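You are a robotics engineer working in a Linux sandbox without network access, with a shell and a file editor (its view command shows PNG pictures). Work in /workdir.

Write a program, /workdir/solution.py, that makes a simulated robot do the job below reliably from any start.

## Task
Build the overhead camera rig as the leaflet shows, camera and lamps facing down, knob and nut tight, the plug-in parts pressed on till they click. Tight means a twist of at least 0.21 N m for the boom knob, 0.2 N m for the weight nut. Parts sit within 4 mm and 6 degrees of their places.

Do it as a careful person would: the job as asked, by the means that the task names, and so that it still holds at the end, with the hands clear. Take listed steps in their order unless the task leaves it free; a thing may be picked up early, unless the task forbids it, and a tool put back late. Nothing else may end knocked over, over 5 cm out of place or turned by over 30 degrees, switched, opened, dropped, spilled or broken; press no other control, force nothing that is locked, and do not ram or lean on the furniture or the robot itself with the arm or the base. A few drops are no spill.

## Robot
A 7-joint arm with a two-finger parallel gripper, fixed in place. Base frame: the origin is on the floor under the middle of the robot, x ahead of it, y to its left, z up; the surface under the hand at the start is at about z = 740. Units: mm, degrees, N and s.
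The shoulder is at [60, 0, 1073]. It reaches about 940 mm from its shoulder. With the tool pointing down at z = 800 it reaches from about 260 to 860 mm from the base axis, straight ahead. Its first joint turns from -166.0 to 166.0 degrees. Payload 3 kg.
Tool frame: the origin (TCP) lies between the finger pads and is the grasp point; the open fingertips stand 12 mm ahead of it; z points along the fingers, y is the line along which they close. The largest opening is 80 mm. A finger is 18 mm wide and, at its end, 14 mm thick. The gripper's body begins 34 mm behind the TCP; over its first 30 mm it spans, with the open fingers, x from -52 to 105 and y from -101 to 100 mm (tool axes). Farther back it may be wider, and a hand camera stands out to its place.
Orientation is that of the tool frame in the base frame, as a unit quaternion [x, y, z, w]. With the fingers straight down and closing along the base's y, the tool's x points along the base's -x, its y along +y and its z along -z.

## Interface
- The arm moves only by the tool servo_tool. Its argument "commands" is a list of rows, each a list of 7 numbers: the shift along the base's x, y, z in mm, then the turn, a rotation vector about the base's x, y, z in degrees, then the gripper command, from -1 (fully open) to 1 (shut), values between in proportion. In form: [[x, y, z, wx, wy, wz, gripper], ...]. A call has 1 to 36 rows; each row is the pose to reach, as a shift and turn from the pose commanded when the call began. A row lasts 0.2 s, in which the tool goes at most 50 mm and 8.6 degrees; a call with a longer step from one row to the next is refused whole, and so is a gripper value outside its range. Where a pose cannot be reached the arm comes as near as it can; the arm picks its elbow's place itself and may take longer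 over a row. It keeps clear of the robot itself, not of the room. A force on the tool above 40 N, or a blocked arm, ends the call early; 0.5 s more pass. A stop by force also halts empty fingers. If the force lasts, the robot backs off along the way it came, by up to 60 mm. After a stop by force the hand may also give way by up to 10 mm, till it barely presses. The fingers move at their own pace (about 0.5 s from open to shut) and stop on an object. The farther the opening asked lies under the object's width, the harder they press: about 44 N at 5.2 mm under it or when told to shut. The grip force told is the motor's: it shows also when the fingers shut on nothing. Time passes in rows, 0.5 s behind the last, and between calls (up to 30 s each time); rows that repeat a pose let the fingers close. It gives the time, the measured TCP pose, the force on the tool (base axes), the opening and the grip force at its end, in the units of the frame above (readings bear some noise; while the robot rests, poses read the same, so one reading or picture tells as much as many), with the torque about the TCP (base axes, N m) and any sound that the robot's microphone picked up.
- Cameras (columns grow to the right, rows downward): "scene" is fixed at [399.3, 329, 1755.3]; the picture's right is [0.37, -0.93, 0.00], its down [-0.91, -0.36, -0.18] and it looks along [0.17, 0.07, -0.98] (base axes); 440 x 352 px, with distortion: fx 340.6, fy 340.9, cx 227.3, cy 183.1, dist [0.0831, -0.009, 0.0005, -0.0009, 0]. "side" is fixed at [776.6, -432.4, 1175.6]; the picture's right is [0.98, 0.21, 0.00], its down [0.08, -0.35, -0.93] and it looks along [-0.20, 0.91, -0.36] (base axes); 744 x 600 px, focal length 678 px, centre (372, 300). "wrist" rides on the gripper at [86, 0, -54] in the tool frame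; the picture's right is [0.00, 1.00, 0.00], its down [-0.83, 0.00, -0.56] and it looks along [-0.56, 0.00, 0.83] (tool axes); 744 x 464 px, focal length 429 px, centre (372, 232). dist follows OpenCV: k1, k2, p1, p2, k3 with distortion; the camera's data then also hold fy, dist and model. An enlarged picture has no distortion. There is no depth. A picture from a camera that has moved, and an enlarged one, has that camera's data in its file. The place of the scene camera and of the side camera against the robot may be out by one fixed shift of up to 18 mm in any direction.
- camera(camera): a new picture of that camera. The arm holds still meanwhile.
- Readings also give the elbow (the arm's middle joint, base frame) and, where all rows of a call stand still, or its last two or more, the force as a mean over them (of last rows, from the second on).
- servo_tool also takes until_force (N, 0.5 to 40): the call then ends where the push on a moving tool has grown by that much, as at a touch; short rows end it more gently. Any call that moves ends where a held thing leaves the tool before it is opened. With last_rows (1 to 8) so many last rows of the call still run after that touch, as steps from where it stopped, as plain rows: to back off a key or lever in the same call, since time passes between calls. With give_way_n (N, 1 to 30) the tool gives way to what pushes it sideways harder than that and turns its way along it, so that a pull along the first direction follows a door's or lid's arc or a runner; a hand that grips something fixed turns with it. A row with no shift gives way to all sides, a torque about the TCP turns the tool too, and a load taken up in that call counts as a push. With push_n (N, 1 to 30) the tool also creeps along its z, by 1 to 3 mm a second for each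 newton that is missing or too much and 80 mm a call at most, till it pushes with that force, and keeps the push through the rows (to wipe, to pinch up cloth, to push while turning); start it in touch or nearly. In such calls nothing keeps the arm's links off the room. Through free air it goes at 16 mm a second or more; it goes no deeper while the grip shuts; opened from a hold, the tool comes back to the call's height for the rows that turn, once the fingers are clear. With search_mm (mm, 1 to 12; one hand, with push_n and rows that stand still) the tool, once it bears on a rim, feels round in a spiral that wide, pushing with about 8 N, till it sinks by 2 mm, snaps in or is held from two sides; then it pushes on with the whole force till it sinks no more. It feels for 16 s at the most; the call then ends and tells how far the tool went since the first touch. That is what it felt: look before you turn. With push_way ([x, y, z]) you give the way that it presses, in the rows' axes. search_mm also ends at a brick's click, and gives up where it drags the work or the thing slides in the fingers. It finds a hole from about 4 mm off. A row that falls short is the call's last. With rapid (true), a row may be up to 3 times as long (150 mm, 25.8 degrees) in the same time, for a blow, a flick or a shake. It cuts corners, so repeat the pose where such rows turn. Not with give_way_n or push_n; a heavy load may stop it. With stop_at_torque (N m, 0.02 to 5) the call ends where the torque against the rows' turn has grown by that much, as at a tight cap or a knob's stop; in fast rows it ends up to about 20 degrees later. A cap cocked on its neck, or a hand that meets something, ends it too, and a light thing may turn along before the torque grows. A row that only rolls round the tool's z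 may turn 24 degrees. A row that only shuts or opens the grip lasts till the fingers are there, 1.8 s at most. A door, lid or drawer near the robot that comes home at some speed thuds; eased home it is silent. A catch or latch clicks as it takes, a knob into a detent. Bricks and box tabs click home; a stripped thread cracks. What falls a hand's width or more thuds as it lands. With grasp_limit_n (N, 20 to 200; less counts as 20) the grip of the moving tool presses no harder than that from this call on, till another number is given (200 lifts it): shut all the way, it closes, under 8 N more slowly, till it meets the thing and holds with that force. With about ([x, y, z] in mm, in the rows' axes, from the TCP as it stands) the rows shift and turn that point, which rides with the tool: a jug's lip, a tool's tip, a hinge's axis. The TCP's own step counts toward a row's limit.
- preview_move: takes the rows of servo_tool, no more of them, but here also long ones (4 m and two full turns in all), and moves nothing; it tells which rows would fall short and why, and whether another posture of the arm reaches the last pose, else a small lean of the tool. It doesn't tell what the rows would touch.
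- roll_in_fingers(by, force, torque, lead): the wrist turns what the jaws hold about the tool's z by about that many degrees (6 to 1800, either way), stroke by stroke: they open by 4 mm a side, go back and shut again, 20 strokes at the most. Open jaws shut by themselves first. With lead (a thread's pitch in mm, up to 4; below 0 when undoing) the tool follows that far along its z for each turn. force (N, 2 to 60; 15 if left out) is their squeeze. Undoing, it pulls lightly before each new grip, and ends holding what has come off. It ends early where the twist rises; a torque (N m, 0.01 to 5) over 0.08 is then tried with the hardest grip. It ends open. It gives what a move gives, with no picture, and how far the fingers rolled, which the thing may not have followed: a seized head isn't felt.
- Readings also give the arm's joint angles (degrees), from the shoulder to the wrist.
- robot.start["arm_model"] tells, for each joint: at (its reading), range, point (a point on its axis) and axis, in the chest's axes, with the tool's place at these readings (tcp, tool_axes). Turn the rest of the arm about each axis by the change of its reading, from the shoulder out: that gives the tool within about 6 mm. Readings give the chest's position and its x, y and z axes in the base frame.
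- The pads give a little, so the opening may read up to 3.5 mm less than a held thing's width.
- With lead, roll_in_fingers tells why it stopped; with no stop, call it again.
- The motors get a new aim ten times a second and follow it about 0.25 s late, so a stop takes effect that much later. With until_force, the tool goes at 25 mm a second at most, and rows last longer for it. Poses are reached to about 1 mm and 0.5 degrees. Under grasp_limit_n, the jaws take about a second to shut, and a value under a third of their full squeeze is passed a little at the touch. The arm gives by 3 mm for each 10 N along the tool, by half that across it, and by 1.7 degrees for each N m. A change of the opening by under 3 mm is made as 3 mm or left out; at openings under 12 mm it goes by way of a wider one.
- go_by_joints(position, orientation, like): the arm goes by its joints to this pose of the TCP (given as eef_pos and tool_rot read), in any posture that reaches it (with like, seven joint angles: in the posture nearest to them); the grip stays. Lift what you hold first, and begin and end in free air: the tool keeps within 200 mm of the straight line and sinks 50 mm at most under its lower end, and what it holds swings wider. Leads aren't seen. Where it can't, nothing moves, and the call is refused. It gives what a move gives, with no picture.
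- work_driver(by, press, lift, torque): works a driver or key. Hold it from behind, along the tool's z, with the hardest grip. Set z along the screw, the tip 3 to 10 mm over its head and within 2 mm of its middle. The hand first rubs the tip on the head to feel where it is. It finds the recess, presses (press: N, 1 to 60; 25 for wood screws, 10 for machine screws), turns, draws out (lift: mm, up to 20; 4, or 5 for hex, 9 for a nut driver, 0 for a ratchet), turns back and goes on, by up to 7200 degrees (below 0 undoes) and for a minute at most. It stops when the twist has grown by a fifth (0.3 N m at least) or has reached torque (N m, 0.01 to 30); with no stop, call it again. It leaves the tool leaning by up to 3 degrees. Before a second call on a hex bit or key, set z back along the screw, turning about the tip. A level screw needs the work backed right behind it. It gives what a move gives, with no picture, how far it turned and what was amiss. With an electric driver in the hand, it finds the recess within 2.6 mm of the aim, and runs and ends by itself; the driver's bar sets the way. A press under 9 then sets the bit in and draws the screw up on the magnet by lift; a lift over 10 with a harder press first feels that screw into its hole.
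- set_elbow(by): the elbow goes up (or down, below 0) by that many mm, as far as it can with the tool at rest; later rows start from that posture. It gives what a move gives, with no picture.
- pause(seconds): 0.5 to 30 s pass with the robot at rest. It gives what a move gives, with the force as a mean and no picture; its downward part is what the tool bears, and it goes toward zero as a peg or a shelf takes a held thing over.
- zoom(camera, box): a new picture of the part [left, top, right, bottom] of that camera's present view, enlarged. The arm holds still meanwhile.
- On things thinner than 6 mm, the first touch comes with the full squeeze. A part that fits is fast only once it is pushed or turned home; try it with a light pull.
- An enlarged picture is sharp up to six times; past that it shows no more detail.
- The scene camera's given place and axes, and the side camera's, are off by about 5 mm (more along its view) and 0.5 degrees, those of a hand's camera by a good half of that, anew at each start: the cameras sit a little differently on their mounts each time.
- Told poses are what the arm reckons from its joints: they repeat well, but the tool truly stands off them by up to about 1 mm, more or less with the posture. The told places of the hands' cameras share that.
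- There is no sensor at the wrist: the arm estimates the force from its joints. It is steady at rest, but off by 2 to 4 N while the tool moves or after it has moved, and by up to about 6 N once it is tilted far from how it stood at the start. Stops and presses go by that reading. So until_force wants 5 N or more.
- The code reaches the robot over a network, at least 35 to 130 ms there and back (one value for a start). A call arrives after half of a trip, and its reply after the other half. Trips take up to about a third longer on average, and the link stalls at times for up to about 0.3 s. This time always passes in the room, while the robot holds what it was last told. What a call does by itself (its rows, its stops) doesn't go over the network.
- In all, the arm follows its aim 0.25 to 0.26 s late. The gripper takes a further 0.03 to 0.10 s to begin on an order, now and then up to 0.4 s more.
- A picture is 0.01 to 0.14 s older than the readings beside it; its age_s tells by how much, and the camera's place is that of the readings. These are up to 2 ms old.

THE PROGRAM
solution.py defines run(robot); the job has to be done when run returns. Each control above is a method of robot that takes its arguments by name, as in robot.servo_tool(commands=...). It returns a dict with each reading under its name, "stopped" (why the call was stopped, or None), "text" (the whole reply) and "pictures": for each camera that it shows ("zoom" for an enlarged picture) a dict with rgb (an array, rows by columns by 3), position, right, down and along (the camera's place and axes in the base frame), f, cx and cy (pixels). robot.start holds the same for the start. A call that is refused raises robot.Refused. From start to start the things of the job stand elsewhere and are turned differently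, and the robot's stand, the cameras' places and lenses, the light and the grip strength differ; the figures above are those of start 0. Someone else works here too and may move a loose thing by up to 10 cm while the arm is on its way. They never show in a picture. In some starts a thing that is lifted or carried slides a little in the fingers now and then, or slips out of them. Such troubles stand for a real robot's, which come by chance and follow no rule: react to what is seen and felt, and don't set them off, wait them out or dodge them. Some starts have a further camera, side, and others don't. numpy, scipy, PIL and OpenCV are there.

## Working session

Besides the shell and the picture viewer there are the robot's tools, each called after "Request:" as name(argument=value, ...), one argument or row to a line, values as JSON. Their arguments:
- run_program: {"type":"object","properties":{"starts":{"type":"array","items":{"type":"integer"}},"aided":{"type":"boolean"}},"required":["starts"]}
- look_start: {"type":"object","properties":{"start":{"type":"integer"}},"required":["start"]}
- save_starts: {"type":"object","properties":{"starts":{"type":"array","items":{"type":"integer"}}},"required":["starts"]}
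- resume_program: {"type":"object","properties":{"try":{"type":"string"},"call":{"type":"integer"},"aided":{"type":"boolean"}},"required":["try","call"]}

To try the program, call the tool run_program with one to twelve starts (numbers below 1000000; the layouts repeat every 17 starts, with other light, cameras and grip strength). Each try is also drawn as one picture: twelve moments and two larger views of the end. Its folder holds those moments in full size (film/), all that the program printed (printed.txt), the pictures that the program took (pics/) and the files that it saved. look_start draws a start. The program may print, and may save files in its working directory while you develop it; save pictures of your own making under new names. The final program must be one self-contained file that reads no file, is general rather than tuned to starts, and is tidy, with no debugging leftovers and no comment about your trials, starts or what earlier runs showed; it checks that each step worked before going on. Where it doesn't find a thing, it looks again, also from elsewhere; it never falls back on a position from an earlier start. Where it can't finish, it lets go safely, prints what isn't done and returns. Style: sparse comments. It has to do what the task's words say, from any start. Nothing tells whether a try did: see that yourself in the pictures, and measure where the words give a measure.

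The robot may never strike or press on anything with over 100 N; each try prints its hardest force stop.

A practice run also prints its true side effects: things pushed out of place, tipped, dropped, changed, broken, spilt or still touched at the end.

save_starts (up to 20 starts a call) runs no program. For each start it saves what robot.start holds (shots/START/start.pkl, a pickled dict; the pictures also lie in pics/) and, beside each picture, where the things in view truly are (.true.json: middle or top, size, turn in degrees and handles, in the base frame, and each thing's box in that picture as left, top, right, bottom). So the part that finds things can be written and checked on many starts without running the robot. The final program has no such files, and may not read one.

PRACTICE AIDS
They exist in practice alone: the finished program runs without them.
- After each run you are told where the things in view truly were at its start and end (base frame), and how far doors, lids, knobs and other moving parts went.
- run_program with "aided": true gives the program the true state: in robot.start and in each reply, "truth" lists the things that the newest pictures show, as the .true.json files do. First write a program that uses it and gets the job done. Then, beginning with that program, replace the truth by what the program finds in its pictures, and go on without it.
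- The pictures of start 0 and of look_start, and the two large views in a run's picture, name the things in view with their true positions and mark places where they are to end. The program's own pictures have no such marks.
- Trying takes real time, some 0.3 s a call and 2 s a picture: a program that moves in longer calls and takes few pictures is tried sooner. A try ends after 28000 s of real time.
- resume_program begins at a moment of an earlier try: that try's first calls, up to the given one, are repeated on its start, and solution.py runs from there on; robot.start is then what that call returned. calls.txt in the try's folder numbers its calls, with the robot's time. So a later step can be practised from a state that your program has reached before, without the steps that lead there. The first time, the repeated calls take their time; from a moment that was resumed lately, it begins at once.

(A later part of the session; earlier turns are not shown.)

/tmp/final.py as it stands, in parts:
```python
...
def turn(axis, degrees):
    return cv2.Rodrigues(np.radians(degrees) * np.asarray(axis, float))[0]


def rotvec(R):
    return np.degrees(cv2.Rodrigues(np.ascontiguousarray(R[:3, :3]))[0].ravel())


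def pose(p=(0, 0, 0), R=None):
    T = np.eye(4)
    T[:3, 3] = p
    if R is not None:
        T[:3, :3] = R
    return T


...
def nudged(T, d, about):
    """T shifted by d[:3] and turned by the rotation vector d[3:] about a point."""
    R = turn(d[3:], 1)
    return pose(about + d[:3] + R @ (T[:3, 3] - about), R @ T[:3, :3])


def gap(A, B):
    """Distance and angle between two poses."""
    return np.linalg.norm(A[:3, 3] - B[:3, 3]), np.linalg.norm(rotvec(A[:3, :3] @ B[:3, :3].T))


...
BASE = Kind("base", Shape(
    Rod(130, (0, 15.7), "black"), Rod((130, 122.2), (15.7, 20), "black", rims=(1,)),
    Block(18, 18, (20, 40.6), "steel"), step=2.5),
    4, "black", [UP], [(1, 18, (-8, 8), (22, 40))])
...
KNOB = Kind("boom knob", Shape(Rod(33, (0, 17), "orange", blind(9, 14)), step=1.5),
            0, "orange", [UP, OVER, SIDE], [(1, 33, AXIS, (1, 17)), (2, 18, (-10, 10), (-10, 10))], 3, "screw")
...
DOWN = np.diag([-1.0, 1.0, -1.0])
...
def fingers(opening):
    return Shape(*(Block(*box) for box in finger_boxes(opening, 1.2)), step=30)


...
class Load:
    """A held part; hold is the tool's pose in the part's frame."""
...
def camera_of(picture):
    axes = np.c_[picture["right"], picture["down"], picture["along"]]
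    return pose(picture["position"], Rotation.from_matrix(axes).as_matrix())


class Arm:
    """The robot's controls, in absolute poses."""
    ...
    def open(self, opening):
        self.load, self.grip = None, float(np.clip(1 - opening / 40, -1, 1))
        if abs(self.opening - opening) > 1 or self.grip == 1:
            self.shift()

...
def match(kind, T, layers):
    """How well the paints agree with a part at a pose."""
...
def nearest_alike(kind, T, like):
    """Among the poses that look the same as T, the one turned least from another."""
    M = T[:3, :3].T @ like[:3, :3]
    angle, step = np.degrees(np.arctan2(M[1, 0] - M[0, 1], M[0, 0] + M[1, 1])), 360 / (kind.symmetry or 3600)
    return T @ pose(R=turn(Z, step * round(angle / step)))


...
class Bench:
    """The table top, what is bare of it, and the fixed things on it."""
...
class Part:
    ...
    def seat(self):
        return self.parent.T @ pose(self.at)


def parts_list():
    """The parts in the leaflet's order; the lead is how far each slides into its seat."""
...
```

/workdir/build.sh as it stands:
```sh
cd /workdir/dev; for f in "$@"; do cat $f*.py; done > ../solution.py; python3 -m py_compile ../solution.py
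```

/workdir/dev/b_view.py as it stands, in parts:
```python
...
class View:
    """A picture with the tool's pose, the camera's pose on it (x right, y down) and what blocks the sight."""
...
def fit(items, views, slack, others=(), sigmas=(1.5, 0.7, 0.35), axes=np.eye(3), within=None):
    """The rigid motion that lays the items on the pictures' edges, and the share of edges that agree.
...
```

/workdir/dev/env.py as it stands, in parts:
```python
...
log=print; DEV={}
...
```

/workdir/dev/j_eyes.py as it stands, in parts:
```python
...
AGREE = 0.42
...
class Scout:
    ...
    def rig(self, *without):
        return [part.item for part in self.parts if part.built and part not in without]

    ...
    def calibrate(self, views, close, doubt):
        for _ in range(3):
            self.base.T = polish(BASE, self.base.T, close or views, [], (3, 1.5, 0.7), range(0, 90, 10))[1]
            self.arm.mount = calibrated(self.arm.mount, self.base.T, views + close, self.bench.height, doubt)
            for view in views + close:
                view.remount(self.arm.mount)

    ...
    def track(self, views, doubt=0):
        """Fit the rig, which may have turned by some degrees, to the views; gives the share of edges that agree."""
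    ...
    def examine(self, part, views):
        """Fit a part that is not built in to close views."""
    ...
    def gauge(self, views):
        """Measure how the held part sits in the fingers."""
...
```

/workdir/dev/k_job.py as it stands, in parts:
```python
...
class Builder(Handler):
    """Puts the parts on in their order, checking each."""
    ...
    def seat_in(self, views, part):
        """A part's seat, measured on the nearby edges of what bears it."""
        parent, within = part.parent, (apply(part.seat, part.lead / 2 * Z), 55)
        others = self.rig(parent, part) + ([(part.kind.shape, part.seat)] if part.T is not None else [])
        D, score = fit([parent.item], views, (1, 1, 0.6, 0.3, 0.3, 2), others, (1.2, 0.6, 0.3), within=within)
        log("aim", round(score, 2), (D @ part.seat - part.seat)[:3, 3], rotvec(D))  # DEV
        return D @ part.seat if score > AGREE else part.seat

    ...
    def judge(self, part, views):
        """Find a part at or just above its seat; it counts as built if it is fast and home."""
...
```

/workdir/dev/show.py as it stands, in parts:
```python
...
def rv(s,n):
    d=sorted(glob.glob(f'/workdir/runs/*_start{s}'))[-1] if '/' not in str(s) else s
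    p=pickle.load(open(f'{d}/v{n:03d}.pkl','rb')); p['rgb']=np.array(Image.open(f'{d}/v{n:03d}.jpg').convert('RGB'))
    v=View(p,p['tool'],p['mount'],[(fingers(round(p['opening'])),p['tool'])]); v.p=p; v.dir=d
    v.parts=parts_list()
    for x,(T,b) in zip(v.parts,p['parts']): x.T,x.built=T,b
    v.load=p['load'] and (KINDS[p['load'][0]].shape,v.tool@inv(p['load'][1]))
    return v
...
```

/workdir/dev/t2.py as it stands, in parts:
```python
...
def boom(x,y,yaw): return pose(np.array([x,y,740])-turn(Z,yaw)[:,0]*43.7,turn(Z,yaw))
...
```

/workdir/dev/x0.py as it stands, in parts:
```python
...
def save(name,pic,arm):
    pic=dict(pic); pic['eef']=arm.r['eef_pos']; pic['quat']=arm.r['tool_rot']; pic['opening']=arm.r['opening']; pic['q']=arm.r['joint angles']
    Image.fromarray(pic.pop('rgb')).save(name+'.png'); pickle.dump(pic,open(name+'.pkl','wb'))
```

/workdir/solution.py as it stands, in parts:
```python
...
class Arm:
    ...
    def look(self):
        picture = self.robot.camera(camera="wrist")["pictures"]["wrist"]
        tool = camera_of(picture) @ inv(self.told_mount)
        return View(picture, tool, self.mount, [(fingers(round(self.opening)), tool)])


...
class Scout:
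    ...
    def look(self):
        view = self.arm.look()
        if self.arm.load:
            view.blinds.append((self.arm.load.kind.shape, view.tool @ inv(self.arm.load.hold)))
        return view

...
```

```bash
cd /workdir && cat dev/env.py; cat > dev/knob.py <<'E'
exec(open('/workdir/dev/show.py').read().split("if __name__")[0])
import re
from multiprocessing import Pool
def cases():
    for d in sorted(glob.glob('/workdir/runs/*')):
        if not re.match('0(2[3-9]|30)',d.split('/')[-1]) or not os.path.exists(d+'/log.txt'): continue
        L=open(d+'/log.txt').read().splitlines(); name=None; n0=None; nb=None
        for l in L:
            h,_,b=l.partition(' ')
            if b.startswith('fetch'): name=b
            if b.startswith('judge boom') and 'knob' not in b and n0 is None: nb=int(h.split('|')[1])
            if b.startswith('press 8 ') and name and 'knob' in name and n0 is None: n0=int(h.split('|')[1])
            if b.startswith('judge boom knob') and b.endswith('True') and n0:
                yield d,nb,n0,int(h.split('|')[1])+1; break
def scout(v):
    s=Builder.__new__(Builder); s.parts=v.parts; s.base=v.parts[0]; return s
def one(c):
    d,nb,n,m=c; out=[]
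    try: ref=rv(d,m).parts[4].seat[:3,3]
    except Exception: return None
    for mode in MODES:
        views=[rv(d,n-2),rv(d,n-1)]
        for v in views:
            if v.load: v.blinds.append(v.load)
        s=scout(views[0]); boom,knob=s.parts[3],s.parts[4]
        if mode=='before': out.append((0,0,knob.seat[:3,3]-ref)); continue
        if mode!='level': boom.T=boom.T@nudged(np.eye(4),np.r_[0,0,0,0,2.3,0],np.r_[11.5,0,0])
        if mode=='free':
            D,sc=fit([boom.item],views,(1,1,0.5,1,1,2),s.rig(boom),(2.5,1.2,0.6))
            M=inv(boom.T)@D@boom.T; boom.T=boom.T@nudged(np.eye(4),np.r_[0,0,0,rotvec(M)],np.r_[0,0,5])
        sc=s.track(views); a=knob.seat[:3,3]-ref
        out.append((sc,a,s.seat_in(views,knob)[:3,3]-ref))
    return d.split('/')[-1],out
MODES=['before','level','sag','free']
if __name__=='__main__':
    R=[r for r in Pool(8).map(one,list(cases())) if r]
    for name,out in R: 
        if max(np.linalg.norm(o[2][:2]) for o in out[1:])>1.5: print(name,' | '.join(f'{o[0]:.2f} {np.linalg.norm(o[2][:2]):.1f} {o[2][2]:+.1f}' for o in out))
    for k,mode in enumerate(MODES):
        e=np.array([np.linalg.norm(o[k][2][:2]) for _,o in R]); print(mode,len(e),'score',np.round(np.percentile([o[k][0] for _,o in R],[0,10,50]),2),'err',np.round(np.percentile(e,[50,75,90,100]),2), 'track only', k and np.round(np.percentile([np.linalg.norm(o[k][1][:2]) for _,o in R],[50,75,90,100]),2))
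E
nproc; time python3 dev/knob.py
```

```text
import os,sys
os.environ['OMP_NUM_THREADS']='1'
import glob
for f in sorted(glob.glob('/workdir/dev/[a-k]_*.py')): exec(open(f).read())
exec(open('/workdir/dev/dbg.py').read())
cv2.setNumThreads(1)
log=print; DEV={}
def lv(name):
    p=pickle.load(open(name+'.pkl','rb')); p['rgb']=np.array(Image.open(name+'.png').convert('RGB'))
    v=View(p,p['tool'],p['mount'],[(fingers(round(p['opening'])),p['tool'])]); v.p=p; return v
2
track 0.66 [0.8 0.5]
aim 0.64 [-0.07 -0.32 -0.23] [ 0.07 -0.07 -0.34]
track 0.81 [1.4 0.2]
aim 0.65 [-0.06 -0.05 -0.58] [ 0.04  0.03 -0.64]
track 0.82 [1.3 0.1]
aim 0.66 [-0.05 -0.08 -0.49] [ 0.04  0.03 -0.45]
track 0.62 [0.9 0.5]
aim 0.64 [ 0.18 -0.23  0.28] [ 0.05  0.06 -0.34]
track 0.78 [1.3 0.2]
aim 0.68 [-0.31 -0.2  -0.64] [ 0.04  0.05 -0.06]
track 0.78 [1.3 0.2]
aim 0.68 [-0.31 -0.19 -0.61] [ 0.05  0.05 -0.06]
track 0.71 [1.2 0.8]
aim 0.71 [-0.04  0.03 -0.5 ] [ 0.02 -0.01  0.32]
track 0.82 [1.1 0.2]
aim 0.74 [ 0.19 -0.05 -0.43] [ 0.04  0.02 -0.3 ]
track 0.82 [1.2 0.2]
aim 0.73 [ 0.21 -0.04 -0.48] [ 0.04  0.02 -0.27]
track 0.58 [2.2 0.3]
aim 0.52 [ 0.22 -0.23  0.36] [0.05 0.1  0.34]
track 0.79 [1.8 0.9]
aim 0.65 [-0.12  0.28 -0.32] [-0.01  0.02  0.3 ]
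track 0.79 [1.2 0. ]
aim 0.63 [-0.07  0.3  -0.09] [-0.01  0.04  0.51]
track 0.63 [1.2 0.2]
aim 0.62 [-0.17  0.14  0.61] [ 0.07 -0.03  0.91]
track 0.77 [1.5 0.4]
aim 0.63 [-0.2   0.   -0.51] [ 0.11 -0.04 -0.27]
track 0.79 [1.  0.2]
aim 0.66 [-0.19  0.04 -0.22] [ 0.08 -0.01 -0.29]
track 0.67 [0.5 0.2]
aim 0.62 [-0.22 -0.53  0.57] [ 0.05  0.   -0.41]
track 0.78 [1.1 0.3]
aim 0.74 [-0.59 -0.8  -0.49] [ 0.   -0.02  0.18]
track 0.8 [0.8 0.2]
aim 0.6 [-0.28 -0.68  0.12] [ 0.07  0.01 -0.33]
track 0.68 [0.4 0.3]
aim 0.63 [-0.14 -0.12 -0.21] [0.02 0.04 0.91]
track 0.82 [0.9 0.1]
aim 0.6 [-0.14  0.07 -0.44] [-0.02  0.05  0.2 ]
track 0.83 [0.6 0.1]
aim 0.61 [-0.18 -0.03 -0.21] [-0.03  0.04  0.22]
track 0.68 [0.6 0.8]
aim 0.7 [-0.09 -0.17 -0.43] [-0.03 -0.09  0.43]
track 0.83 [0.8 0. ]
aim 0.7 [ 0.21 -0.11 -0.58] [0.02 0.01 0.04]
track 0.83 [0.7 0. ]
aim 0.68 [ 0.2  -0.14 -0.54] [0.03 0.01 0.02]
track 0.64 [1.3 1.9]
aim 0.64 [-0.36 -0.13 -0.13] [-0.18 -0.17  1.76]
track 0.79 [1.9 1.3]
aim 0.66 [-0.07  0.1  -0.51] [-0.11 -0.04  1.6 ]
track 0.79 [1.9 0.1]
aim 0.69 [-0.07  0.15 -0.49] [-0.07 -0.02  0.75]
track 0.59 [2.2 0.1]
aim 0.57 [0.65 0.08 0.17] [-0.13 -0.04  0.11]
track 0.78 [1.2 0.4]
aim 0.56 [-1.06 -0.16  0.23] [ 0.11  0.03 -0.25]
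track 0.79 [0.9 0.1]
aim 0.54 [-0.64 -0.06 -0.01] [ 0.02  0.05 -0.18]
track 0.57 [3.2 1.6]
aim 0.46 [-0.17  0.56  0.3 ] [ 0.12 -0.02  0.37]
track 0.78 [1.1 0.8]
aim 0.69 [-0.46  0.43 -0.38] [ 0.   -0.03  0.86]
track 0.78 [0.8 0.2]
aim 0.7 [-0.49  0.49 -0.2 ] [ 0.05 -0.04  0.64]
track 0.78 [2.6 0.3]
aim 0.66 [0.23 0.2  0.04] [-0.04 -0.05 -0.31]
track 0.85 [2.5 0.1]
aim 0.67 [0.16 0.44 0.15] [-0.07 -0.08 -0.73]
track 0.85 [2.4 0.1]
aim 0.68 [0.2  0.55 0.14] [-0.07 -0.08 -0.64]
track 0.68 [0.7 0.3]
aim 0.59 [ 0.23 -0.04 -0.25] [ 0.06  0.03 -0.44]
track 0.77 [0.4 0.4]
aim 0.6 [-0.03 -0.1  -0.04] [ 0.05  0.01 -0.45]
track 0.78 [0.3 0.2]
aim 0.6 [ 0.03 -0.11  0.05] [ 0.05  0.   -0.28]
track 0.67 [1.7 0.3]
aim 0.63 [-0.19  0.57  0.15] [-0.04  0.05  0.23]
track 0.77 [1.7 1.2]
aim 0.68 [-0.15  0.18 -0.28] [-0.04  0.05  0.96]
track 0.77 [1.6 0.1]
aim 0.68 [-0.15  0.22 -0.18] [-0.05  0.02  0.19]
track 0.64 [0.4 0.2]
aim 0.68 [ 0.33 -0.3  -0.  ] [0.05 0.13 0.36]
track 0.77 [1.  0.9]
aim 0.67 [ 0.09 -0.08 -0.54] [0.1  0.05 0.99]
track 0.79 [0.7 0.1]
aim 0.67 [ 0.1  -0.1  -0.37] [0.09 0.07 0.14]
track 0.42 [2.2 2.4]
aim 0.61 [-0.42 -1.17 -0.01] [-0.02  0.01 -1.15]
track 0.43 [2.2 2.5]
aim 0.62 [0.56 0.23 0.1 ] [ 0.03 -0.01 -0.68]
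track 0.73 [2.2 5.5]
aim 0.67 [ 0.42  0.34 -0.22] [-0.   -0.09 -2.14]
track 0.62 [1.5 0.9]
aim 0.63 [0.35 0.69 0.96] [-0.02 -0.04  0.75]
track 0.76 [1.4 0.1]
aim 0.71 [ 0.05  0.04 -0.58] [-0.04 -0.02  0.44]
track 0.79 [0.8 0.1]
aim 0.72 [ 0.11  0.17 -0.28] [-0.03 -0.02  0.68]
track 0.6 [1.9 1.2]
aim 0.56 [ 0.32 -0.56  0.15] [ 0.05 -0.1   0.27]
track 0.75 [1.4 0.7]
aim 0.64 [-0.44  0.14 -0.37] [0.05 0.04 0.77]
track 0.76 [1.1 0.1]
aim 0.63 [-0.47  0.09 -0.24] [0.02 0.04 0.71]
track 0.77 [0.7 0.4]
aim 0.6 [ 0.02 -0.21 -0.15] [-0.04  0.    0.14]
track 0.87 [0.8 0.1]
aim 0.63 [ 0.28  0.01 -0.25] [-0.07 -0.03  0.27]
track 0.87 [0.8 0. ]
aim 0.63 [ 0.28 -0.01 -0.24] [-0.06 -0.02  0.32]
track 0.74 [0.8 0.8]
aim 0.74 [-0.26  0.03 -0.27] [-0.02 -0.03 -0.38]
track 0.84 [0.8 0.1]
aim 0.72 [-0.1   0.01 -0.33] [-0.03 -0.02  0.24]
track 0.84 [0.8 0.1]
aim 0.71 [-0.12  0.03 -0.33] [-0.03 -0.02  0.24]
track 0.77 [0.8 1.5]
aim 0.6 [-0.06  0.2  -0.76] [ 0.    0.04 -0.54]
track 0.83 [0.3 1.5]
aim 0.62 [-0.08 -0.13 -0.57] [-0.01  0.04 -0.31]
track 0.83 [0.3 0.1]
aim 0.62 [-0.13 -0.13 -0.49] [ 0.    0.11 -0.02]
track 0.65 [1.4 0.4]
aim 0.53 [0.27 0.31 0.37] [ 0.03  0.01 -0.09]
track 0.79 [1.2 0.2]
aim 0.63 [-0.01  0.04 -0.84] [-0.02 -0.08  0.11]
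track 0.81 [0.5 0. ]
aim 0.68 [ 0.01 -0.05 -0.51] [-0.01 -0.06  0.02]
track 0.73 [1.8 0.3]
aim 0.65 [ 0.55 -0.26  0.02] [-0.03  0.03 -1.17]
track 0.82 [1.9 0.3]
aim 0.63 [ 0.37 -0.23 -0.39] [-0.01  0.02 -0.74]
track 0.83 [1.8 0.1]
aim 0.63 [ 0.48 -0.31 -0.26] [-0.01  0.01 -1.07]
track 0.7 [0.7 1.1]
aim 0.64 [-0.27  0.25 -0.24] [ 0.02 -0.09 -0.41]
track 0.77 [1.1 0.3]
aim 0.62 [-0.03  0.05 -0.7 ] [-0.05 -0.06 -0.07]
track 0.8 [0.8 0.1]
aim 0.64 [-0.11  0.09 -0.49] [-0.02 -0.04 -0.03]
track 0.6 [1.4 0.1]
aim 0.53 [ 0.31  0.64 -0.18] [ 0.02 -0.03  0.28]
track 0.77 [1.5 0.3]
aim 0.58 [-0.58 -0.59 -0.08] [-0.07 -0.03 -0.01]
track 0.79 [0.8 0. ]
aim 0.58 [-0.47 -0.37  0.01] [-0.09 -0.05 -0.23]
track 0.74 [0.7 0.6]
aim 0.61 [ 0.32 -0.25 -0.15] [-0.06 -0.07 -0.53]
track 0.86 [0.6 0. ]
aim 0.61 [ 0.17 -0.4  -0.12] [-0.06 -0.08 -0.31]
track 0.86 [0.6 0. ]
aim 0.61 [ 0.2  -0.35 -0.11] [-0.05 -0.09 -0.19]
track 0.74 [0.3 0.5]
aim 0.69 [-0.09 -0.34 -0.08] [-0.03  0.03  0.79]
track 0.85 [0.8 0.1]
aim 0.66 [-0.1  -0.27 -0.57] [-0.06  0.05  0.71]
track 0.85 [0.7 0. ]
aim 0.66 [-0.09 -0.31 -0.54] [-0.05  0.05  0.77]
track 0.68 [1.  0.2]
aim 0.58 [ 0.18 -0.49  0.2 ] [ 0.16 -0.12 -0.75]
track 0.82 [1.4 0.4]
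aim 0.67 [-0.09  0.11 -0.45] [-0.04  0.01 -0.04]
track 0.83 [1.3 0.1]
aim 0.68 [-0.07  0.13 -0.38] [-0.06  0.01  0.17]
track 0.69 [0.5 1.6]
aim 0.66 [ 0.11 -0.39  0.17] [-0.08  0.05 -0.4 ]
track 0.78 [1.3 0.8]
aim 0.64 [ 0.19 -0.17 -0.31] [-0.01  0.01 -0.21]
track 0.8 [0.9 0.1]
aim 0.63 [ 0.14 -0.22 -0.19] [-0.04  0.01 -0.05]
track 0.59 [3.1 2.5]
aim 0.5 [ 0.07  0.28 -0.01] [ 0.04 -0.04  0.54]
track 0.79 [1.5 2. ]
aim 0.58 [-0.1   0.11 -0.48] [-0.08  0.04  1.68]
track 0.78 [1.3 0. ]
aim 0.56 [-0.19  0.33 -0.4 ] [0.07 0.01 0.51]
track 0.58 [2.5 0.3]
aim 0.49 [ 0.82 -0.83  0.81] [-0.03 -0.02 -0.13]
track 0.77 [1.7 0.3]
aim 0.65 [-0.1   0.09 -0.75] [-0.06 -0.01  0.07]
track 0.79 [1.2 0.1]
aim 0.66 [-0.15  0.18 -0.55] [-0.07 -0.    0.25]
track 0.8 [0.3 0.9]
aim 0.71 [ 0.16 -0.18 -0.16] [-0.04 -0.01 -0.01]
track 0.88 [0.2 0.2]
aim 0.7 [ 0.02 -0.24 -0.07] [-0.02 -0.04  0.44]
track 0.89 [0.2 0.1]
aim 0.7 [ 0.02 -0.24 -0.06] [-0.02 -0.04  0.52]
track 0.71 [0.5 0.3]
aim 0.64 [ 0.38 -0.43  0.31] [-0.05  0.02 -0.57]
track 0.79 [1.1 0.2]
aim 0.66 [ 0.19 -0.36 -0.23] [-0.03  0.   -0.24]
track 0.79 [1.  0.1]
aim 0.65 [ 0.33 -0.47 -0.11] [-0.04  0.01 -0.49]
track 0.59 [2.1 0.5]
aim 0.6 [-0.22 -0.2   0.25] [-0.02 -0.02 -0.24]
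track 0.78 [1.5 0.3]
aim 0.7 [-0.06 -0.11 -0.41] [-0.   -0.06 -0.15]
track 0.78 [1.4 0.1]
aim 0.71 [-0.06 -0.12 -0.39] [-0.01 -0.07  0.05]
track 0.75 [0.9 0.4]
aim 0.65 [-0.27 -0.15 -0.41] [-0.09  0.04  0.44]
track 0.85 [0.5 0.2]
aim 0.64 [-0.02 -0.15 -0.19] [-0.14  0.05 -0.08]
track 0.85 [0.5 0. ]
aim 0.64 [-0.02 -0.17 -0.19] [-0.13  0.05  0.09]
track 0.62 [0.6 0.2]
aim 0.58 [-0.1  -0.74  0.51] [-0.08  0.06 -0.95]
track 0.77 [1.5 0.7]
aim 0.68 [-0.2  -0.37 -0.27] [-0.03  0.05  0.49]
track 0.79 [1.1 0.1]
aim 0.68 [-0.19 -0.43 -0.05] [-0.03  0.03  0.59]
track 0.56 [2.6 0.6]
aim 0.52 [ 0.29 -0.68  0.02] [-0.04 -0.08 -0.17]
track 0.76 [1.3 0.1]
aim 0.63 [-0.24  0.43 -0.13] [ 0.23  0.   -1.98]
track 0.77 [1.1 0.1]
aim 0.62 [-0.3   0.48 -0.07] [ 0.21  0.01 -1.97]
track 0.73 [0.3 0.1]
aim 0.72 [-0.09  0.48 -0.41] [-0.05  0.07  0.18]
track 0.83 [0.6 0.9]
aim 0.69 [ 0.04  0.21 -0.74] [-0.03  0.05 -0.34]
track 0.84 [0.3 0.1]
aim 0.72 [-0.06  0.23 -0.48] [-0.03  0.07 -0.17]
track 0.68 [0.4 0.9]
aim 0.73 [0.27 0.22 0.08] [-0.03  0.05 -0.18]
track 0.82 [0.9 0.1]
aim 0.72 [ 0.09  0.48 -0.26] [0.04 0.01 0.23]
track 0.83 [0.7 0.1]
aim 0.71 [ 0.1   0.45 -0.16] [0.03 0.01 0.19]
track 0.76 [0.7 1.1]
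aim 0.61 [ 0.34 -0.16 -0.38] [ 0.01 -0.04  0.06]
track 0.84 [0.6 0.7]
aim 0.65 [-0.03 -0.25 -0.54] [-0.04 -0.01  0.24]
track 0.85 [0.5 0.1]
aim 0.64 [-0.13 -0.24 -0.4 ] [-0.03  0.03  0.68]
track 0.76 [0.7 0.5]
aim 0.63 [-0.   -0.3  -0.08] [-0.03  0.06  0.61]
track 0.84 [0.6 0.2]
aim 0.63 [ 0.24 -0.27 -0.07] [-0.02  0.05  1.23]
track 0.85 [0.4 0.1]
aim 0.64 [ 0.28 -0.28  0.03] [-0.03  0.05  1.11]
track 0.6 [1.8 0.2]
aim 0.52 [-0.07 -0.47  0.68] [-0.08  0.   -0.55]
track 0.77 [1.2 0.5]
aim 0.62 [-0.12 -0.03 -0.66] [-0.06 -0.05  0.1 ]
track 0.78 [0.8 0.1]
aim 0.65 [-0.15 -0.05 -0.4 ] [-0.07 -0.05  0.51]
track 0.57 [0.5 0.2]
aim 0.54 [ 0.59 -0.19 -0.03] [-0.03 -0.   -0.31]
track 0.77 [0.8 0.3]
aim 0.61 [-0.47 -0.1   0.08] [-0.19 -0.02  0.36]
track 0.78 [1.2 0.1]
aim 0.62 [-0.42 -0.09 -0.14] [-0.18 -0.04  0.18]
track 0.74 [0.9 0.5]
aim 0.64 [ 0.02 -0.35 -0.12] [-0.02  0.    0.06]
track 0.82 [0.7 0.3]
aim 0.65 [-0.15 -0.18  0.02] [-0.03  0.01 -0.07]
track 0.82 [0.6 0.1]
aim 0.64 [-0.14 -0.21  0.11] [-0.03  0.02 -0.11]
track 0.81 [1.1 0.1]
aim 0.69 [-0.44 -0.01 -0.12] [-0.04 -0.06  0.33]
track 0.86 [0.7 0.3]
aim 0.72 [-0.35 -0.26  0.06] [-0.03 -0.05  0.01]
track 0.86 [0.7 0.1]
aim 0.71 [-0.37 -0.26  0.06] [-0.03 -0.05  0.3 ]
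track 0.7 [1.  0.4]
aim 0.73 [ 0.12  0.47 -0.18] [-0.06 -0.   -0.99]
track 0.8 [1.3 1.1]
aim 0.75 [ 0.05  0.36 -0.48] [-0.12 -0.06 -1.52]
track 0.82 [1.1 0.1]
aim 0.76 [ 0.06  0.4  -0.32] [-0.1  -0.03 -0.69]
track 0.62 [1.3 0.3]
aim 0.73 [0.04 0.8  0.68] [ 0.03 -0.07 -0.91]
track 0.76 [1.4 1. ]
aim 0.7 [-0.08  0.07 -0.91] [-0.01 -0.07 -0.33]
track 0.78 [0.8 0.1]
aim 0.75 [-0.04  0.17 -0.54] [-0.04 -0.1  -0.71]
track 0.57 [1.8 1.5]
aim 0.59 [ 0.11 -0.59  0.14] [-0.16  0.11 -0.93]
track 0.76 [1.  0.9]
aim 0.69 [ 0.16 -0.24 -0.38] [-0.08  0.12 -0.13]
track 0.76 [1.  0.1]
aim 0.69 [ 0.15 -0.23 -0.36] [-0.05  0.11  0.44]
track 0.8 [1.5 0.5]
aim 0.66 [-0.26 -0.17 -0.3 ] [-0.03  0.02 -0.04]
track 0.84 [1.3 0.1]
aim 0.67 [-0.17 -0.41 -0.11] [-0.01  0.05 -0.46]
track 0.84 [1.3 0.1]
aim 0.68 [-0.2  -0.42 -0.11] [-0.01  0.04 -0.35]
track 0.6 [2.3 0.2]
aim 0.45 [0.24 0.25 0.31] [ 0.01 -0.02  0.13]
track 0.74 [1.9 0.2]
aim 0.55 [ 0.16 -0.73 -0.19] [-0.03 -0.07  0.15]
track 0.76 [1.4 0.1]
aim 0.54 [ 0.11 -0.8   0.04] [-0.04 -0.09  0.2 ]
track 0.57 [1.7 0.5]
aim 0.58 [0.75 0.26 0.29] [0.03 0.02 0.11]
track 0.75 [1.8 0.1]
aim 0.65 [ 0.03 -0.1  -0.49] [ 0.04  0.02 -0.  ]
track 0.76 [1.5 0. ]
aim 0.66 [ 0.1  -0.08 -0.28] [0.05 0.03 0.1 ]
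track 0.67 [1.1 0.8]
aim 0.7 [ 0.39  0.62 -0.57] [-0.07  0.07  0.04]
track 0.78 [1.5 0.1]
aim 0.71 [ 0.08  0.42 -0.88] [-0.1   0.04 -0.53]
track 0.8 [1.1 0.1]
aim 0.72 [ 0.09  0.5  -0.57] [-0.11  0.04 -0.56]
track 0.75 [1.2 0.7]
aim 0.65 [-0.16 -0.39 -0.33] [-0.02 -0.02 -0.25]
track 0.84 [1.2 0.3]
aim 0.64 [ 0.15 -0.46 -0.27] [-0.03  0.02 -0.57]
track 0.84 [1.1 0.1]
aim 0.63 [ 0.2  -0.53 -0.19] [-0.03  0.02 -0.76]
track 0.62 [1.4 1.6]
aim 0.71 [-0.55  0.21  0.61] [ 0.05  0.03 -0.72]
track 0.76 [0.9 0.8]
aim 0.73 [ 0.07  0.   -0.71] [ 0.06 -0.02  0.21]
track 0.77 [0.7 0.1]
aim 0.74 [ 0.01  0.03 -0.51] [ 0.03 -0.    0.75]
track 0.73 [0.3 0.4]
aim 0.73 [-0.03 -0.28 -0.48] [-0.03 -0.04  0.11]
track 0.81 [0.7 0.5]
aim 0.67 [ 0.08  0.02 -0.81] [-0.02 -0.02  0.15]
track 0.83 [0.5 0.1]
aim 0.69 [ 0.07 -0.06 -0.73] [-0.04 -0.03  0.21]
track 0.6 [2.5 0.8]
aim 0.47 [-0.27 -0.54  0.2 ] [-0.03 -0.05  1.27]
track 0.66 [2.3 0.2]
aim 0.57 [-0.67 -1.49  0.38] [ 0.09 -0.04 -0.95]
track 0.67 [1.7 0.2]
aim 0.57 [-0.61 -1.51  0.63] [ 0.19 -0.08 -1.52]
025_start107 0.00 1.1 -0.5 | 0.68 1.5 -0.1 | 0.82 1.8 -0.2 | 0.83 1.8 -0.3
025_start114 0.00 0.2 -0.9 | 0.60 0.5 -3.0 | 0.74 1.7 +0.5 | 0.76 1.5 +0.2
027_start110 0.00 0.2 -0.5 | 0.59 0.8 -2.5 | 0.78 1.8 +0.7 | 0.79 1.3 +0.1
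027_start125 0.00 0.3 -0.6 | 0.56 1.7 -3.2 | 0.76 0.7 +0.3 | 0.77 0.7 +0.2
029_start147 0.00 1.1 -1.0 | 0.60 2.3 -2.6 | 0.75 0.9 -0.2 | 0.76 1.0 -0.4
029_start149 0.00 0.7 -0.9 | 0.67 0.8 +0.0 | 0.78 1.5 -0.4 | 0.80 1.1 -0.1
030_start159 0.00 0.4 +1.4 | 0.60 0.7 -0.2 | 0.77 1.9 +2.7 | 0.79 1.4 +2.0
030_start162 0.00 0.7 -0.5 | 0.57 1.0 -2.1 | 0.76 1.5 -0.3 | 0.76 1.5 -0.3
030_start163 0.00 0.8 -0.8 | 0.71 1.6 -0.7 | 0.79 1.7 -0.1 | 0.79 1.8 -0.1
before 56 score [0. 0. 0.] err [0.64 0.84 1.25 2.41] track only 0
level 56 score [0.42 0.57 0.67] err [0.7  1.02 1.35 2.33] track only [0.55 0.91 1.19 1.81]
sag 56 score [0.43 0.76 0.79] err [0.76 1.14 1.51 1.91] track only [0.61 0.91 1.09 1.73]
free 56 score [0.67 0.76 0.8 ] err [0.72 1.07 1.3  1.8 ] track only [0.54 0.82 1.02 1.69]
real	0m14.448s
user	0m27.256s
sys	0m0.735s
```

```bash
cd /workdir && cat > dev/k182.py <<'E'
exec(open('/workdir/dev/show.py').read().split("if __name__")[0])
import json
log=lambda *a:None
d='/workdir/runs/031_start182/pics/'
st=pickle.load(open('/workdir/shots/0/start.pkl','rb'))
told=inv(pose(st['eef_pos'],Rotation.from_quat(st['tool_rot']).as_matrix()))@camera_of(st['pictures']['wrist'])
def pv(n,mount,op=80):
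    p=json.load(open(f'{d}{n:03d}_wrist.json')); p['rgb']=np.array(Image.open(f'{d}{n:03d}_wrist.png').convert('RGB'))
    tool=camera_of(p)@inv(told); return View(p,tool,mount,[(fingers(op),tool)])
s=Builder.__new__(Builder); s.parts=parts_list(); s.base=s.parts[0]; s.arm=Arm.__new__(Arm); s.arm.mount=told
s.bench=Bench(740.3,np.r_[550,400,740]); s.base.T=pose((545,402,740.3),turn(Z,48))
V=[pv(n,told,0) for n in (6,10,12,14,18)]; C=[pv(n,told,0) for n in (21,25,28,32)]
s.calibrate(V,C,2.0); s.calibrate(V,C,0.3); M=s.arm.mount
print('mount',gap(M,told),'base',s.base.T[:3,3])
s.base.T=nearest_alike(BASE,s.base.T,pose(R=turn(Z,48)))
for p in s.parts[:3]:
    p.built=True
    if p.parent: p.T=p.seat
print('boom aim',s.track([pv(n,M,20) for n in (264,266)]),s.base.T[:3,3])
boom,knob=s.parts[3:5]; boom.T=boom.seat; boom.perched=True
I=[pv(n,M,28) for n in (288,290,292)]
print('inspect',s.track(I),s.base.T[:3,3]); s.judge(boom,I); print(boom.built,(inv(boom.seat)@boom.T)[:3,3],rotvec(inv(boom.seat)@boom.T))
keep=[p.T for p in s.parts]
hold=pose((0,0,13.5),DOWN)
for mode in ('level','sag'):
    for p,T in zip(s.parts,keep): p.T=T
    if mode=='sag': boom.T=boom.T@nudged(np.eye(4),np.r_[0,0,0,0,2.3,0],np.r_[11.5,0,0])
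    A=[pv(n,M,31) for n in (351,353)]
    for v in A: v.blinds.append((KNOB.shape,v.tool@inv(hold)))
    sc=s.track(A); print(mode,round(sc,2),knob.seat[:3,3].round(1),end=' ')
    if sc<AGREE+.1: sc=s.track(A,16); print('wide',round(sc,2),knob.seat[:3,3].round(1),end=' ')
    print('aim',s.seat_in(A,knob)[:3,3].round(1))
print('tool at 355',pv(355,M).tool[:3,3])
E
python3 dev/k182.py
```

```text
mount (np.float64(4.639263384579127), np.float64(0.2152948019540932)) base [546.11 401.1  740.3 ]
boom aim 0.6328084552686689 [546.43 401.23 740.42]
inspect 0.5963686975834595 [546.72 401.35 740.11]
True [-0.61 -0.2   0.  ] [ 0.    0.   -0.97]
level 0.73 [546.7 401.3 945.3] aim [546.7 401.3 945.4]
sag 0.83 [546.6 401.2 945.5] aim [546.8 401.3 945.5]
tool at 355 [550.71 399.65 984.47]
```

```bash
cd /workdir && for d in runs/030_*; do grep -A9 -m1 "fetch boom knob" $d/log.txt | grep -E "fetch|gauge|examine" | sed -e 's/np.float64(\([^)]*\))/\1/g' -e 's/  */ /g' | cut -d' ' -f2- | tr '\n' '|' | cut -c1-260; echo; done; cat >> dev/k182.py <<'E'
for n in (331,333,338,345,347): print(n,pv(n,M).tool[:3,3].round(1),rotvec(pv(n,M).tool[:3,:3]@DOWN).round(1))
k=knob; k.T=pose((615,602,740.3))
for p in s.parts[5:]: p.T=None
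for ns in ((333,),(333,338),(345,),(338,345)):
    try:
        s.examine(k,[pv(n,M,47) for n in ns]); print(ns,k.T[:3,3].round(1))
    except Trouble as t: print(ns,t); k.T=pose((615,602,740.3))
log=print
v=pv(347,M,31); s.arm.opening=31.3; s.arm.tool=v.tool; s.arm.load=Load(KNOB,inv(k.T)@v.tool,31.3); print('hold',s.arm.load.hold[:3,3].round(1))
for ns in ((347,),(351,353),(355,)):
    vs=[pv(n,M,31) for n in ns]; s.arm.tool=vs[-1].tool; s.gauge(vs); print(ns,'hold',(inv(s.arm.load.hold))[:3,3].round(1))
E
python3 dev/k182.py | tail -17
```

```text
fetch boom knob [(0.0, 0), (0.0, 0)] [ 0. 0. 19.8]|examine boom knob 0.87 0.85 [0.7 0. ]|examine boom knob 0.86 0.86 [0.1 0. ]|gauge 0.81 0.87 [-0.9 -0.3 -0.1] [ 0.1 -0.3 0. ]|gauge 0.89 0.95 [-0.1 0. 0. ] [ 0.1 -0.1 0. ]|gauge 0.86 0.92 [ 0.1 -0. -0. ] [0. 0.

fetch boom knob [(0.0, 0), (0.0, 0)] [ 0. 0. 19.8]|examine boom knob 0.91 0.87 [0.2 0. ]|examine boom knob 0.9 0.88 [0.1 0. ]|gauge 0.82 0.88 [-0.8 0.4 -0. ] [-0. -0.1 -0. ]|gauge 0.85 0.91 [-0.2 0. 0.1] [-0. 0.1 -0. ]|gauge 0.85 0.91 [0. 0. 0.] [-0. -0. -0.]|

fetch boom knob [(0.0, 0), (0.0, 0)] [ 0. 0. 19.8]|examine boom knob 0.89 0.84 [0.1 0. ]|examine boom knob 0.88 0.87 [0.1 0. ]|gauge 0.84 0.9 [ 0.3 -0.7 0.1] [ 0.1 -0.3 0. ]|gauge 0.89 0.95 [ 0.2 -0.1 0.4] [ 0.1 -0. 0. ]|gauge 0.9 0.96 [-0.1 0. 0.1] [ 0. -0. 0

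fetch boom knob [(0.0, 0), (0.0, 0)] [ 0. 0. 19.8]|examine boom knob 0.8 0.88 [0.3 0. ]|examine boom knob 0.8 0.89 [0.2 0. ]|gauge 0.76 0.82 [-0.3 0.1 0.1] [ 0.1 -0.1 0. ]|gauge 0.78 0.84 [-0.2 0.1 0.1] [-0. -0.3 -0. ]|gauge 0.85 0.91 [ 0. -0. 0.1] [0. 0.1 0. 

fetch boom knob [(0.0, 0), (0.0, 0)] [ 0. 0. 19.8]|examine boom knob 0.84 0.87 [0.3 0. ]|examine boom knob 0.82 0.87 [0.1 0. ]|gauge 0.81 0.87 [-0.1 0.2 0.1] [ 0.1 -0.4 0. ]|gauge 0.86 0.92 [-0.3 0.1 0.2] [ 0.1 -0.2 0. ]|gauge 0.89 0.95 [ 0.1 -0. 0. ] [0.1 0.1

fetch boom knob [(0.4, 0), (0.0, 0)] [ 0. 0. 19.8]|examine boom knob 0.85 0.85 [0.4 0. ]|examine boom knob 0.85 0.88 [0.1 0. ]|gauge 0.82 0.88 [-1.2 -0.1 -0.2] [-0. -0.5 -0. ]|gauge 0.89 0.95 [-0.1 0. 0.1] [-0.1 -0.1 -0. ]|gauge 0.89 0.95 [ 0.1 -0.1 -0. ] [-0.

fetch boom knob [(1.0, 0), (0.0, 0)] [ 0. 0. 19.8]|examine boom knob 0.88 0.72 [0.3 0. ]|examine boom knob 0.88 0.72 [0.1 0. ]|gauge 0.81 0.87 [-1.4 -0.4 -0. ] [ 0.1 -0.6 0. ]|gauge 0.8 0.86 [-0.5 0. 0.3] [ 0.1 -0.1 0. ]|gauge 0.82 0.88 [0. 0. 0.] [0. 0. 0.]|

fetch boom knob [(0.0, 0), (0.0, 0)] [ 0. 0. 19.8]|examine boom knob 0.84 0.81 [0.4 0. ]|examine boom knob 0.82 0.86 [0.2 0. ]|gauge 0.81 0.87 [-1.1 0.4 0. ] [-0.1 0.1 -0. ]|gauge 0.84 0.9 [-0. 0.1 -0. ] [-0.2 -0. -0. ]|gauge 0.86 0.92 [ 0.1 -0.1 -0. ] [-0. 0.

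fetch boom knob [(0.0, 0), (0.0, 0)] [ 0. 0. 19.8]|examine boom knob 0.76 0.9 [0.3 0. ]|examine boom knob 0.75 0.91 [0.2 0. ]|gauge 0.81 0.87 [-1.6 0.6 -0.4] [ 0. -0.6 0. ]|gauge 0.8 0.86 [-0. 0.1 -0.2] [-0. -0.4 -0. ]|gauge 0.83 0.89 [ 0.1 -0.1 0. ] [-0. 0.2 

fetch boom knob [(0.0, 0), (0.0, 0)] [ 0. 0. 19.8]|examine boom knob 0.84 0.86 [0.6 0. ]|examine boom knob 0.8 0.86 [0.3 0. ]|gauge 0.78 0.84 [ 0.6 -0.6 0.2] [ 0.1 -0.3 0. ]|gauge 0.87 0.93 [-0.1 -0. 0. ] [ 0. -0.1 -0. ]|gauge 0.85 0.91 [ 0.1 0. -0. ] [ 0. -0.

fetch boom knob [(0.0, 0), (0.0, 0)] [ 0. 0. 19.8]|examine boom knob 0.8 0.88 [1.1 0. ]|examine boom knob 0.82 0.89 [0.1 0. ]|gauge 0.76 0.82 [-1.9 0.7 -0.3] [-0.1 0. -0. ]|gauge 0.87 0.93 [-0. 0.1 -0.1] [-0. -0.3 -0. ]|gauge 0.84 0.9 [ 0.2 0. -0.1] [-0. -0. -

fetch boom knob [(0.0, 0), (0.0, 0)] [ 0. 0. 19.8]|examine boom knob 0.84 0.87 [0.3 0. ]|examine boom knob 0.82 0.88 [0.1 0. ]|gauge 0.79 0.85 [-0.5 -0.5 -0.2] [ 0.1 -0.3 0. ]|

boom aim 0.6328084552686689 [546.43 401.23 740.42]
inspect 0.5963686975834595 [546.72 401.35 740.11]
True [-0.61 -0.2   0.  ] [ 0.    0.   -0.97]
level 0.73 [546.7 401.3 945.3] aim [546.7 401.3 945.4]
sag 0.83 [546.6 401.2 945.5] aim [546.8 401.3 945.5]
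tool at 355 [550.71 399.65 984.47]
331 [324.9 521.9 806.2] [-15.7  26.8  58. ]
333 [309.4 494.1 819.8] [ -0.2  -0.  105.5]
338 [309.9 494.3 789.9] [  0.2   0.4 105. ]
345 [309.9 494.2 759.7] [ -0.2   0.1 105. ]
347 [310.2 494.3 779.8] [ -0.2   0.1 105. ]
(333,) the boom knob is not where it was
(333, 338) the boom knob is not where it was
(345,) the boom knob is not where it was
(338, 345) the boom knob is not where it was
hold [-304.8 -107.7   39.5]
gauge 0.0 0.06 [0. 0. 0.] [0. 0. 0.]Traceback (most recent call last):
  File "/workdir/dev/k182.py", line 44, in <module>
    vs=[pv(n,M,31) for n in ns]; s.arm.tool=vs[-1].tool; s.gauge(vs); print(ns,'hold',(inv(s.arm.load.hold))[:3,3].round(1))
                                                         ~~~~~~~^^^^
  File "<string>", line 306, in gauge
Trouble: the boom knob has turned in the fingers
```

```bash
cd /workdir && sed -i 's/pose((615,602,740.3))/pose((310,494,740.3))/g; s/for ns in ((333,),(333,338),(345,),(338,345))/for ns in ((333,),(333,338))/; s/inv(k.T)@v.tool/inv(k.T)@pv(345,M).tool/; s/for ns in ((347,),(351,353),(355,))/for ns in ((345,),(351,353),(355,))/' dev/k182.py && python3 dev/k182.py | tail -10; python3 - <<'E'
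from PIL import Image, ImageDraw
d='/workdir/runs/031_start182/pics/'
ns=[288,290,292,302,307,314,321,331,333]
W=Image.new('RGB',(3*480,3*300))
for i,n in enumerate(ns):
    im=Image.open(f'{d}{n:03d}_wrist.png').convert('RGB').resize((480,300))
    ImageDraw.Draw(im).text((5,5),str(n),fill=(255,255,0))
    W.paste(im,(i%3*480,i//3*300))
W.save('/tmp/m.png')
E
```

```text
347 [310.2 494.3 779.8] [ -0.2   0.1 105. ]
(333,) [309.  494.3 740.2]
(333, 338) [308.8 494.5 740.2]
hold [ 1.1 -0.3 19.6]
gauge 0.85 0.91 [-0.73 -0.64  0.05] [ 0.07 -0.17  0.02]
(345,) hold [-1.4  0.3 19.6]
gauge 0.83 0.89 [-0.28 -0.04  0.15] [ 0.08 -0.    0.01]
(351, 353) hold [-1.7  0.2 19.8]
gauge 0.81 0.87 [ 0.09  0.07 -0.02] [ 0.01  0.05 -0.  ]
(355,) hold [-1.6  0.3 19.7]
```

View /tmp/m.png

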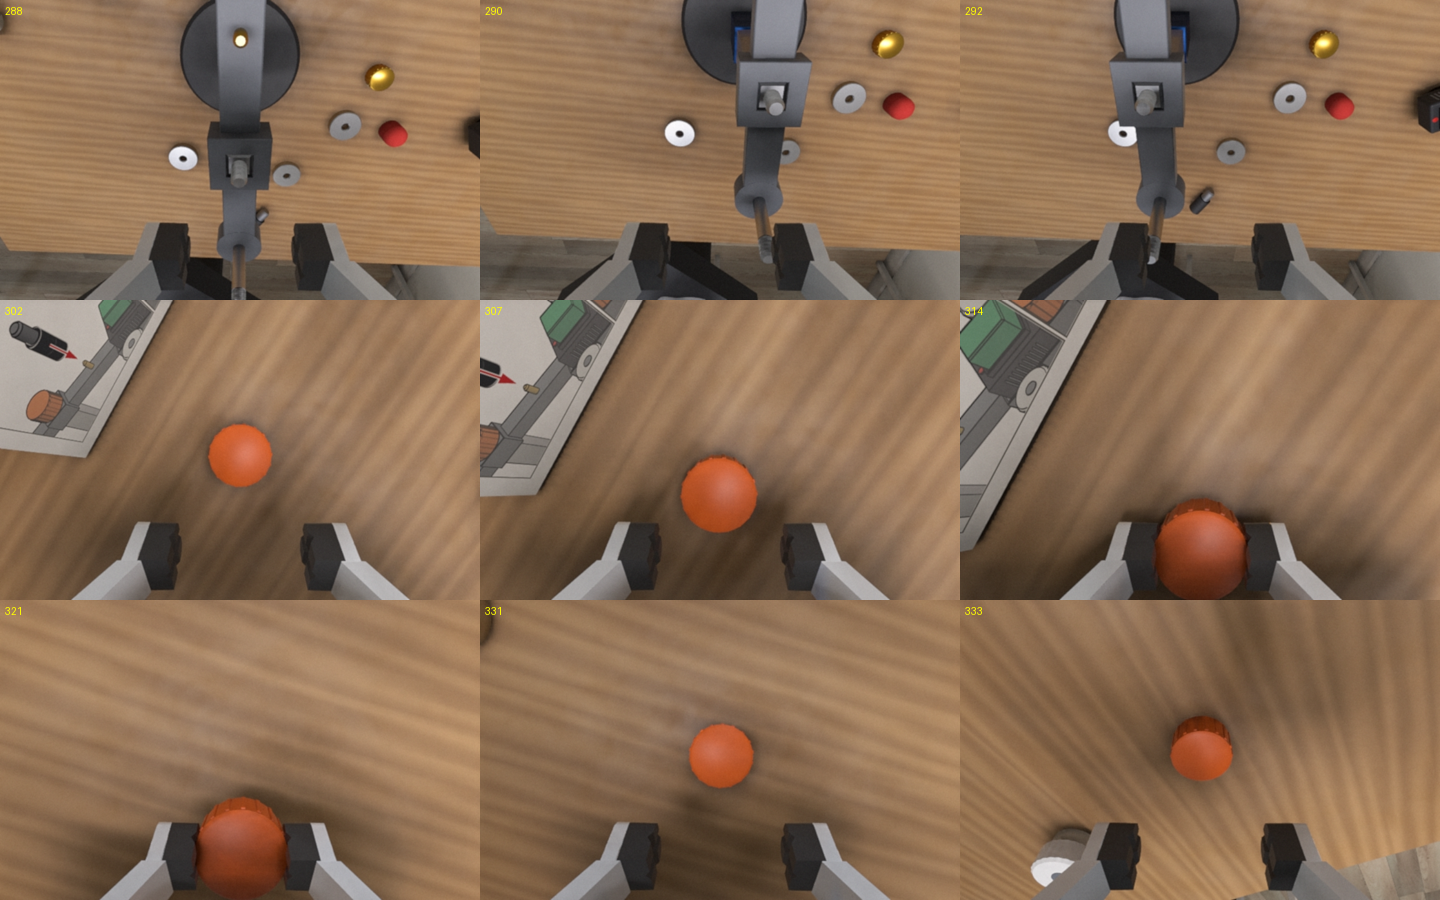

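```bash
cd /workdir && python3 - <<'E'
src=open('/workdir/dev/k182.py').read().split("keep=[p.T")[0]
exec(src)
rng=np.random.default_rng(1); hold=pose((1.6,0,19.8),DOWN)
base0=s.base.T.copy(); SAG=nudged(np.eye(4),np.r_[0,0,0,0,2.3,0],np.r_[11.5,0,0])
A=[pv(n,M,31) for n in (351,353)]
for v in A: v.blinds.append((KNOB.shape,v.tool@inv(hold)))
for k in range(12):
    D=nudged(np.eye(4),np.r_[rng.normal(0,1,2),rng.normal(0,0.8),0,0,rng.normal(0,1.2)],base0[:3,3]); yaw=rng.normal(0,1); xy=rng.normal(0,0.6,2)
    out=[]
    for mode in ('level','sag'):
        s.base.T=D@base0
        for p in s.parts[1:4]: p.T=p.seat
        boom.T=boom.seat@pose((*xy,0),turn(Z,yaw))@(SAG if mode=='sag' else np.eye(4))
        sc=s.track(A); out.append(f"{mode} {sc:.2f} {s.seat_in(A,knob)[:3,3].round(1)}")
    print(*out)
E
```

```text
mount (np.float64(4.639263384579127), np.float64(0.2152948019540932)) base [546.11 401.1  740.3 ]
boom aim 0.6328084552686689 [546.43 401.23 740.42]
inspect 0.5963686975834595 [546.72 401.35 740.11]
True [-0.61 -0.2   0.  ] [ 0.    0.   -0.97]
level 0.73 [546.7 401.3 945.4] sag 0.80 [546.7 401.2 945.6]
level 0.73 [546.7 401.3 945.4] sag 0.82 [546.8 401.3 945.4]
level 0.73 [546.7 401.2 945.4] sag 0.81 [546.8 401.3 945.6]
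level 0.73 [546.8 401.3 945.6] sag 0.81 [546.8 401.3 945.6]
level 0.68 [546.9 401.3 946. ] sag 0.71 [546.9 401.2 945.9]
level 0.71 [546.6 401.2 945.1] sag 0.82 [546.7 401.3 945.4]
level 0.72 [546.7 401.2 945.4] sag 0.81 [546.8 401.3 945.5]
level 0.71 [546.7 401.2 945.4] sag 0.78 [546.7 401.2 945.5]
level 0.72 [546.6 401.2 945.2] sag 0.80 [546.7 401.2 945.5]
level 0.72 [546.7 401.2 945.3] sag 0.82 [546.7 401.2 945.4]
level 0.72 [546.7 401.2 945.4] sag 0.78 [546.7 401.2 945.5]
level 0.70 [546.7 401.2 945.3] sag 0.80 [546.7 401.3 945.4]
```

```bash
cd /workdir && sh build.sh a_ b_ c_ d_k e_ f_ g_ h_ i_ j_ k_ z_ && cat >> solution.py <<'E'
_screw = Builder.screw_down
def _stop(self, part): raise RuntimeError("probe ends here")
_ins = Builder.insert
def _insert(self, part, goal, idle):
    log("goal", part.kind.name, goal[:3, 3], self.arm.tool[:3, 3], self.arm.load.hold[:3, 3], rotvec(self.arm.load.hold[:3, :3] @ DOWN))
    r = _ins(self, part, goal, idle)
    if part.kind is KNOB:
        self.look(); raise RuntimeError("probe ends here")
    return r
Builder.insert = _insert
Builder.retire = lambda self: None
E
python3 -m py_compile solution.py
```

```text
(no output)
```

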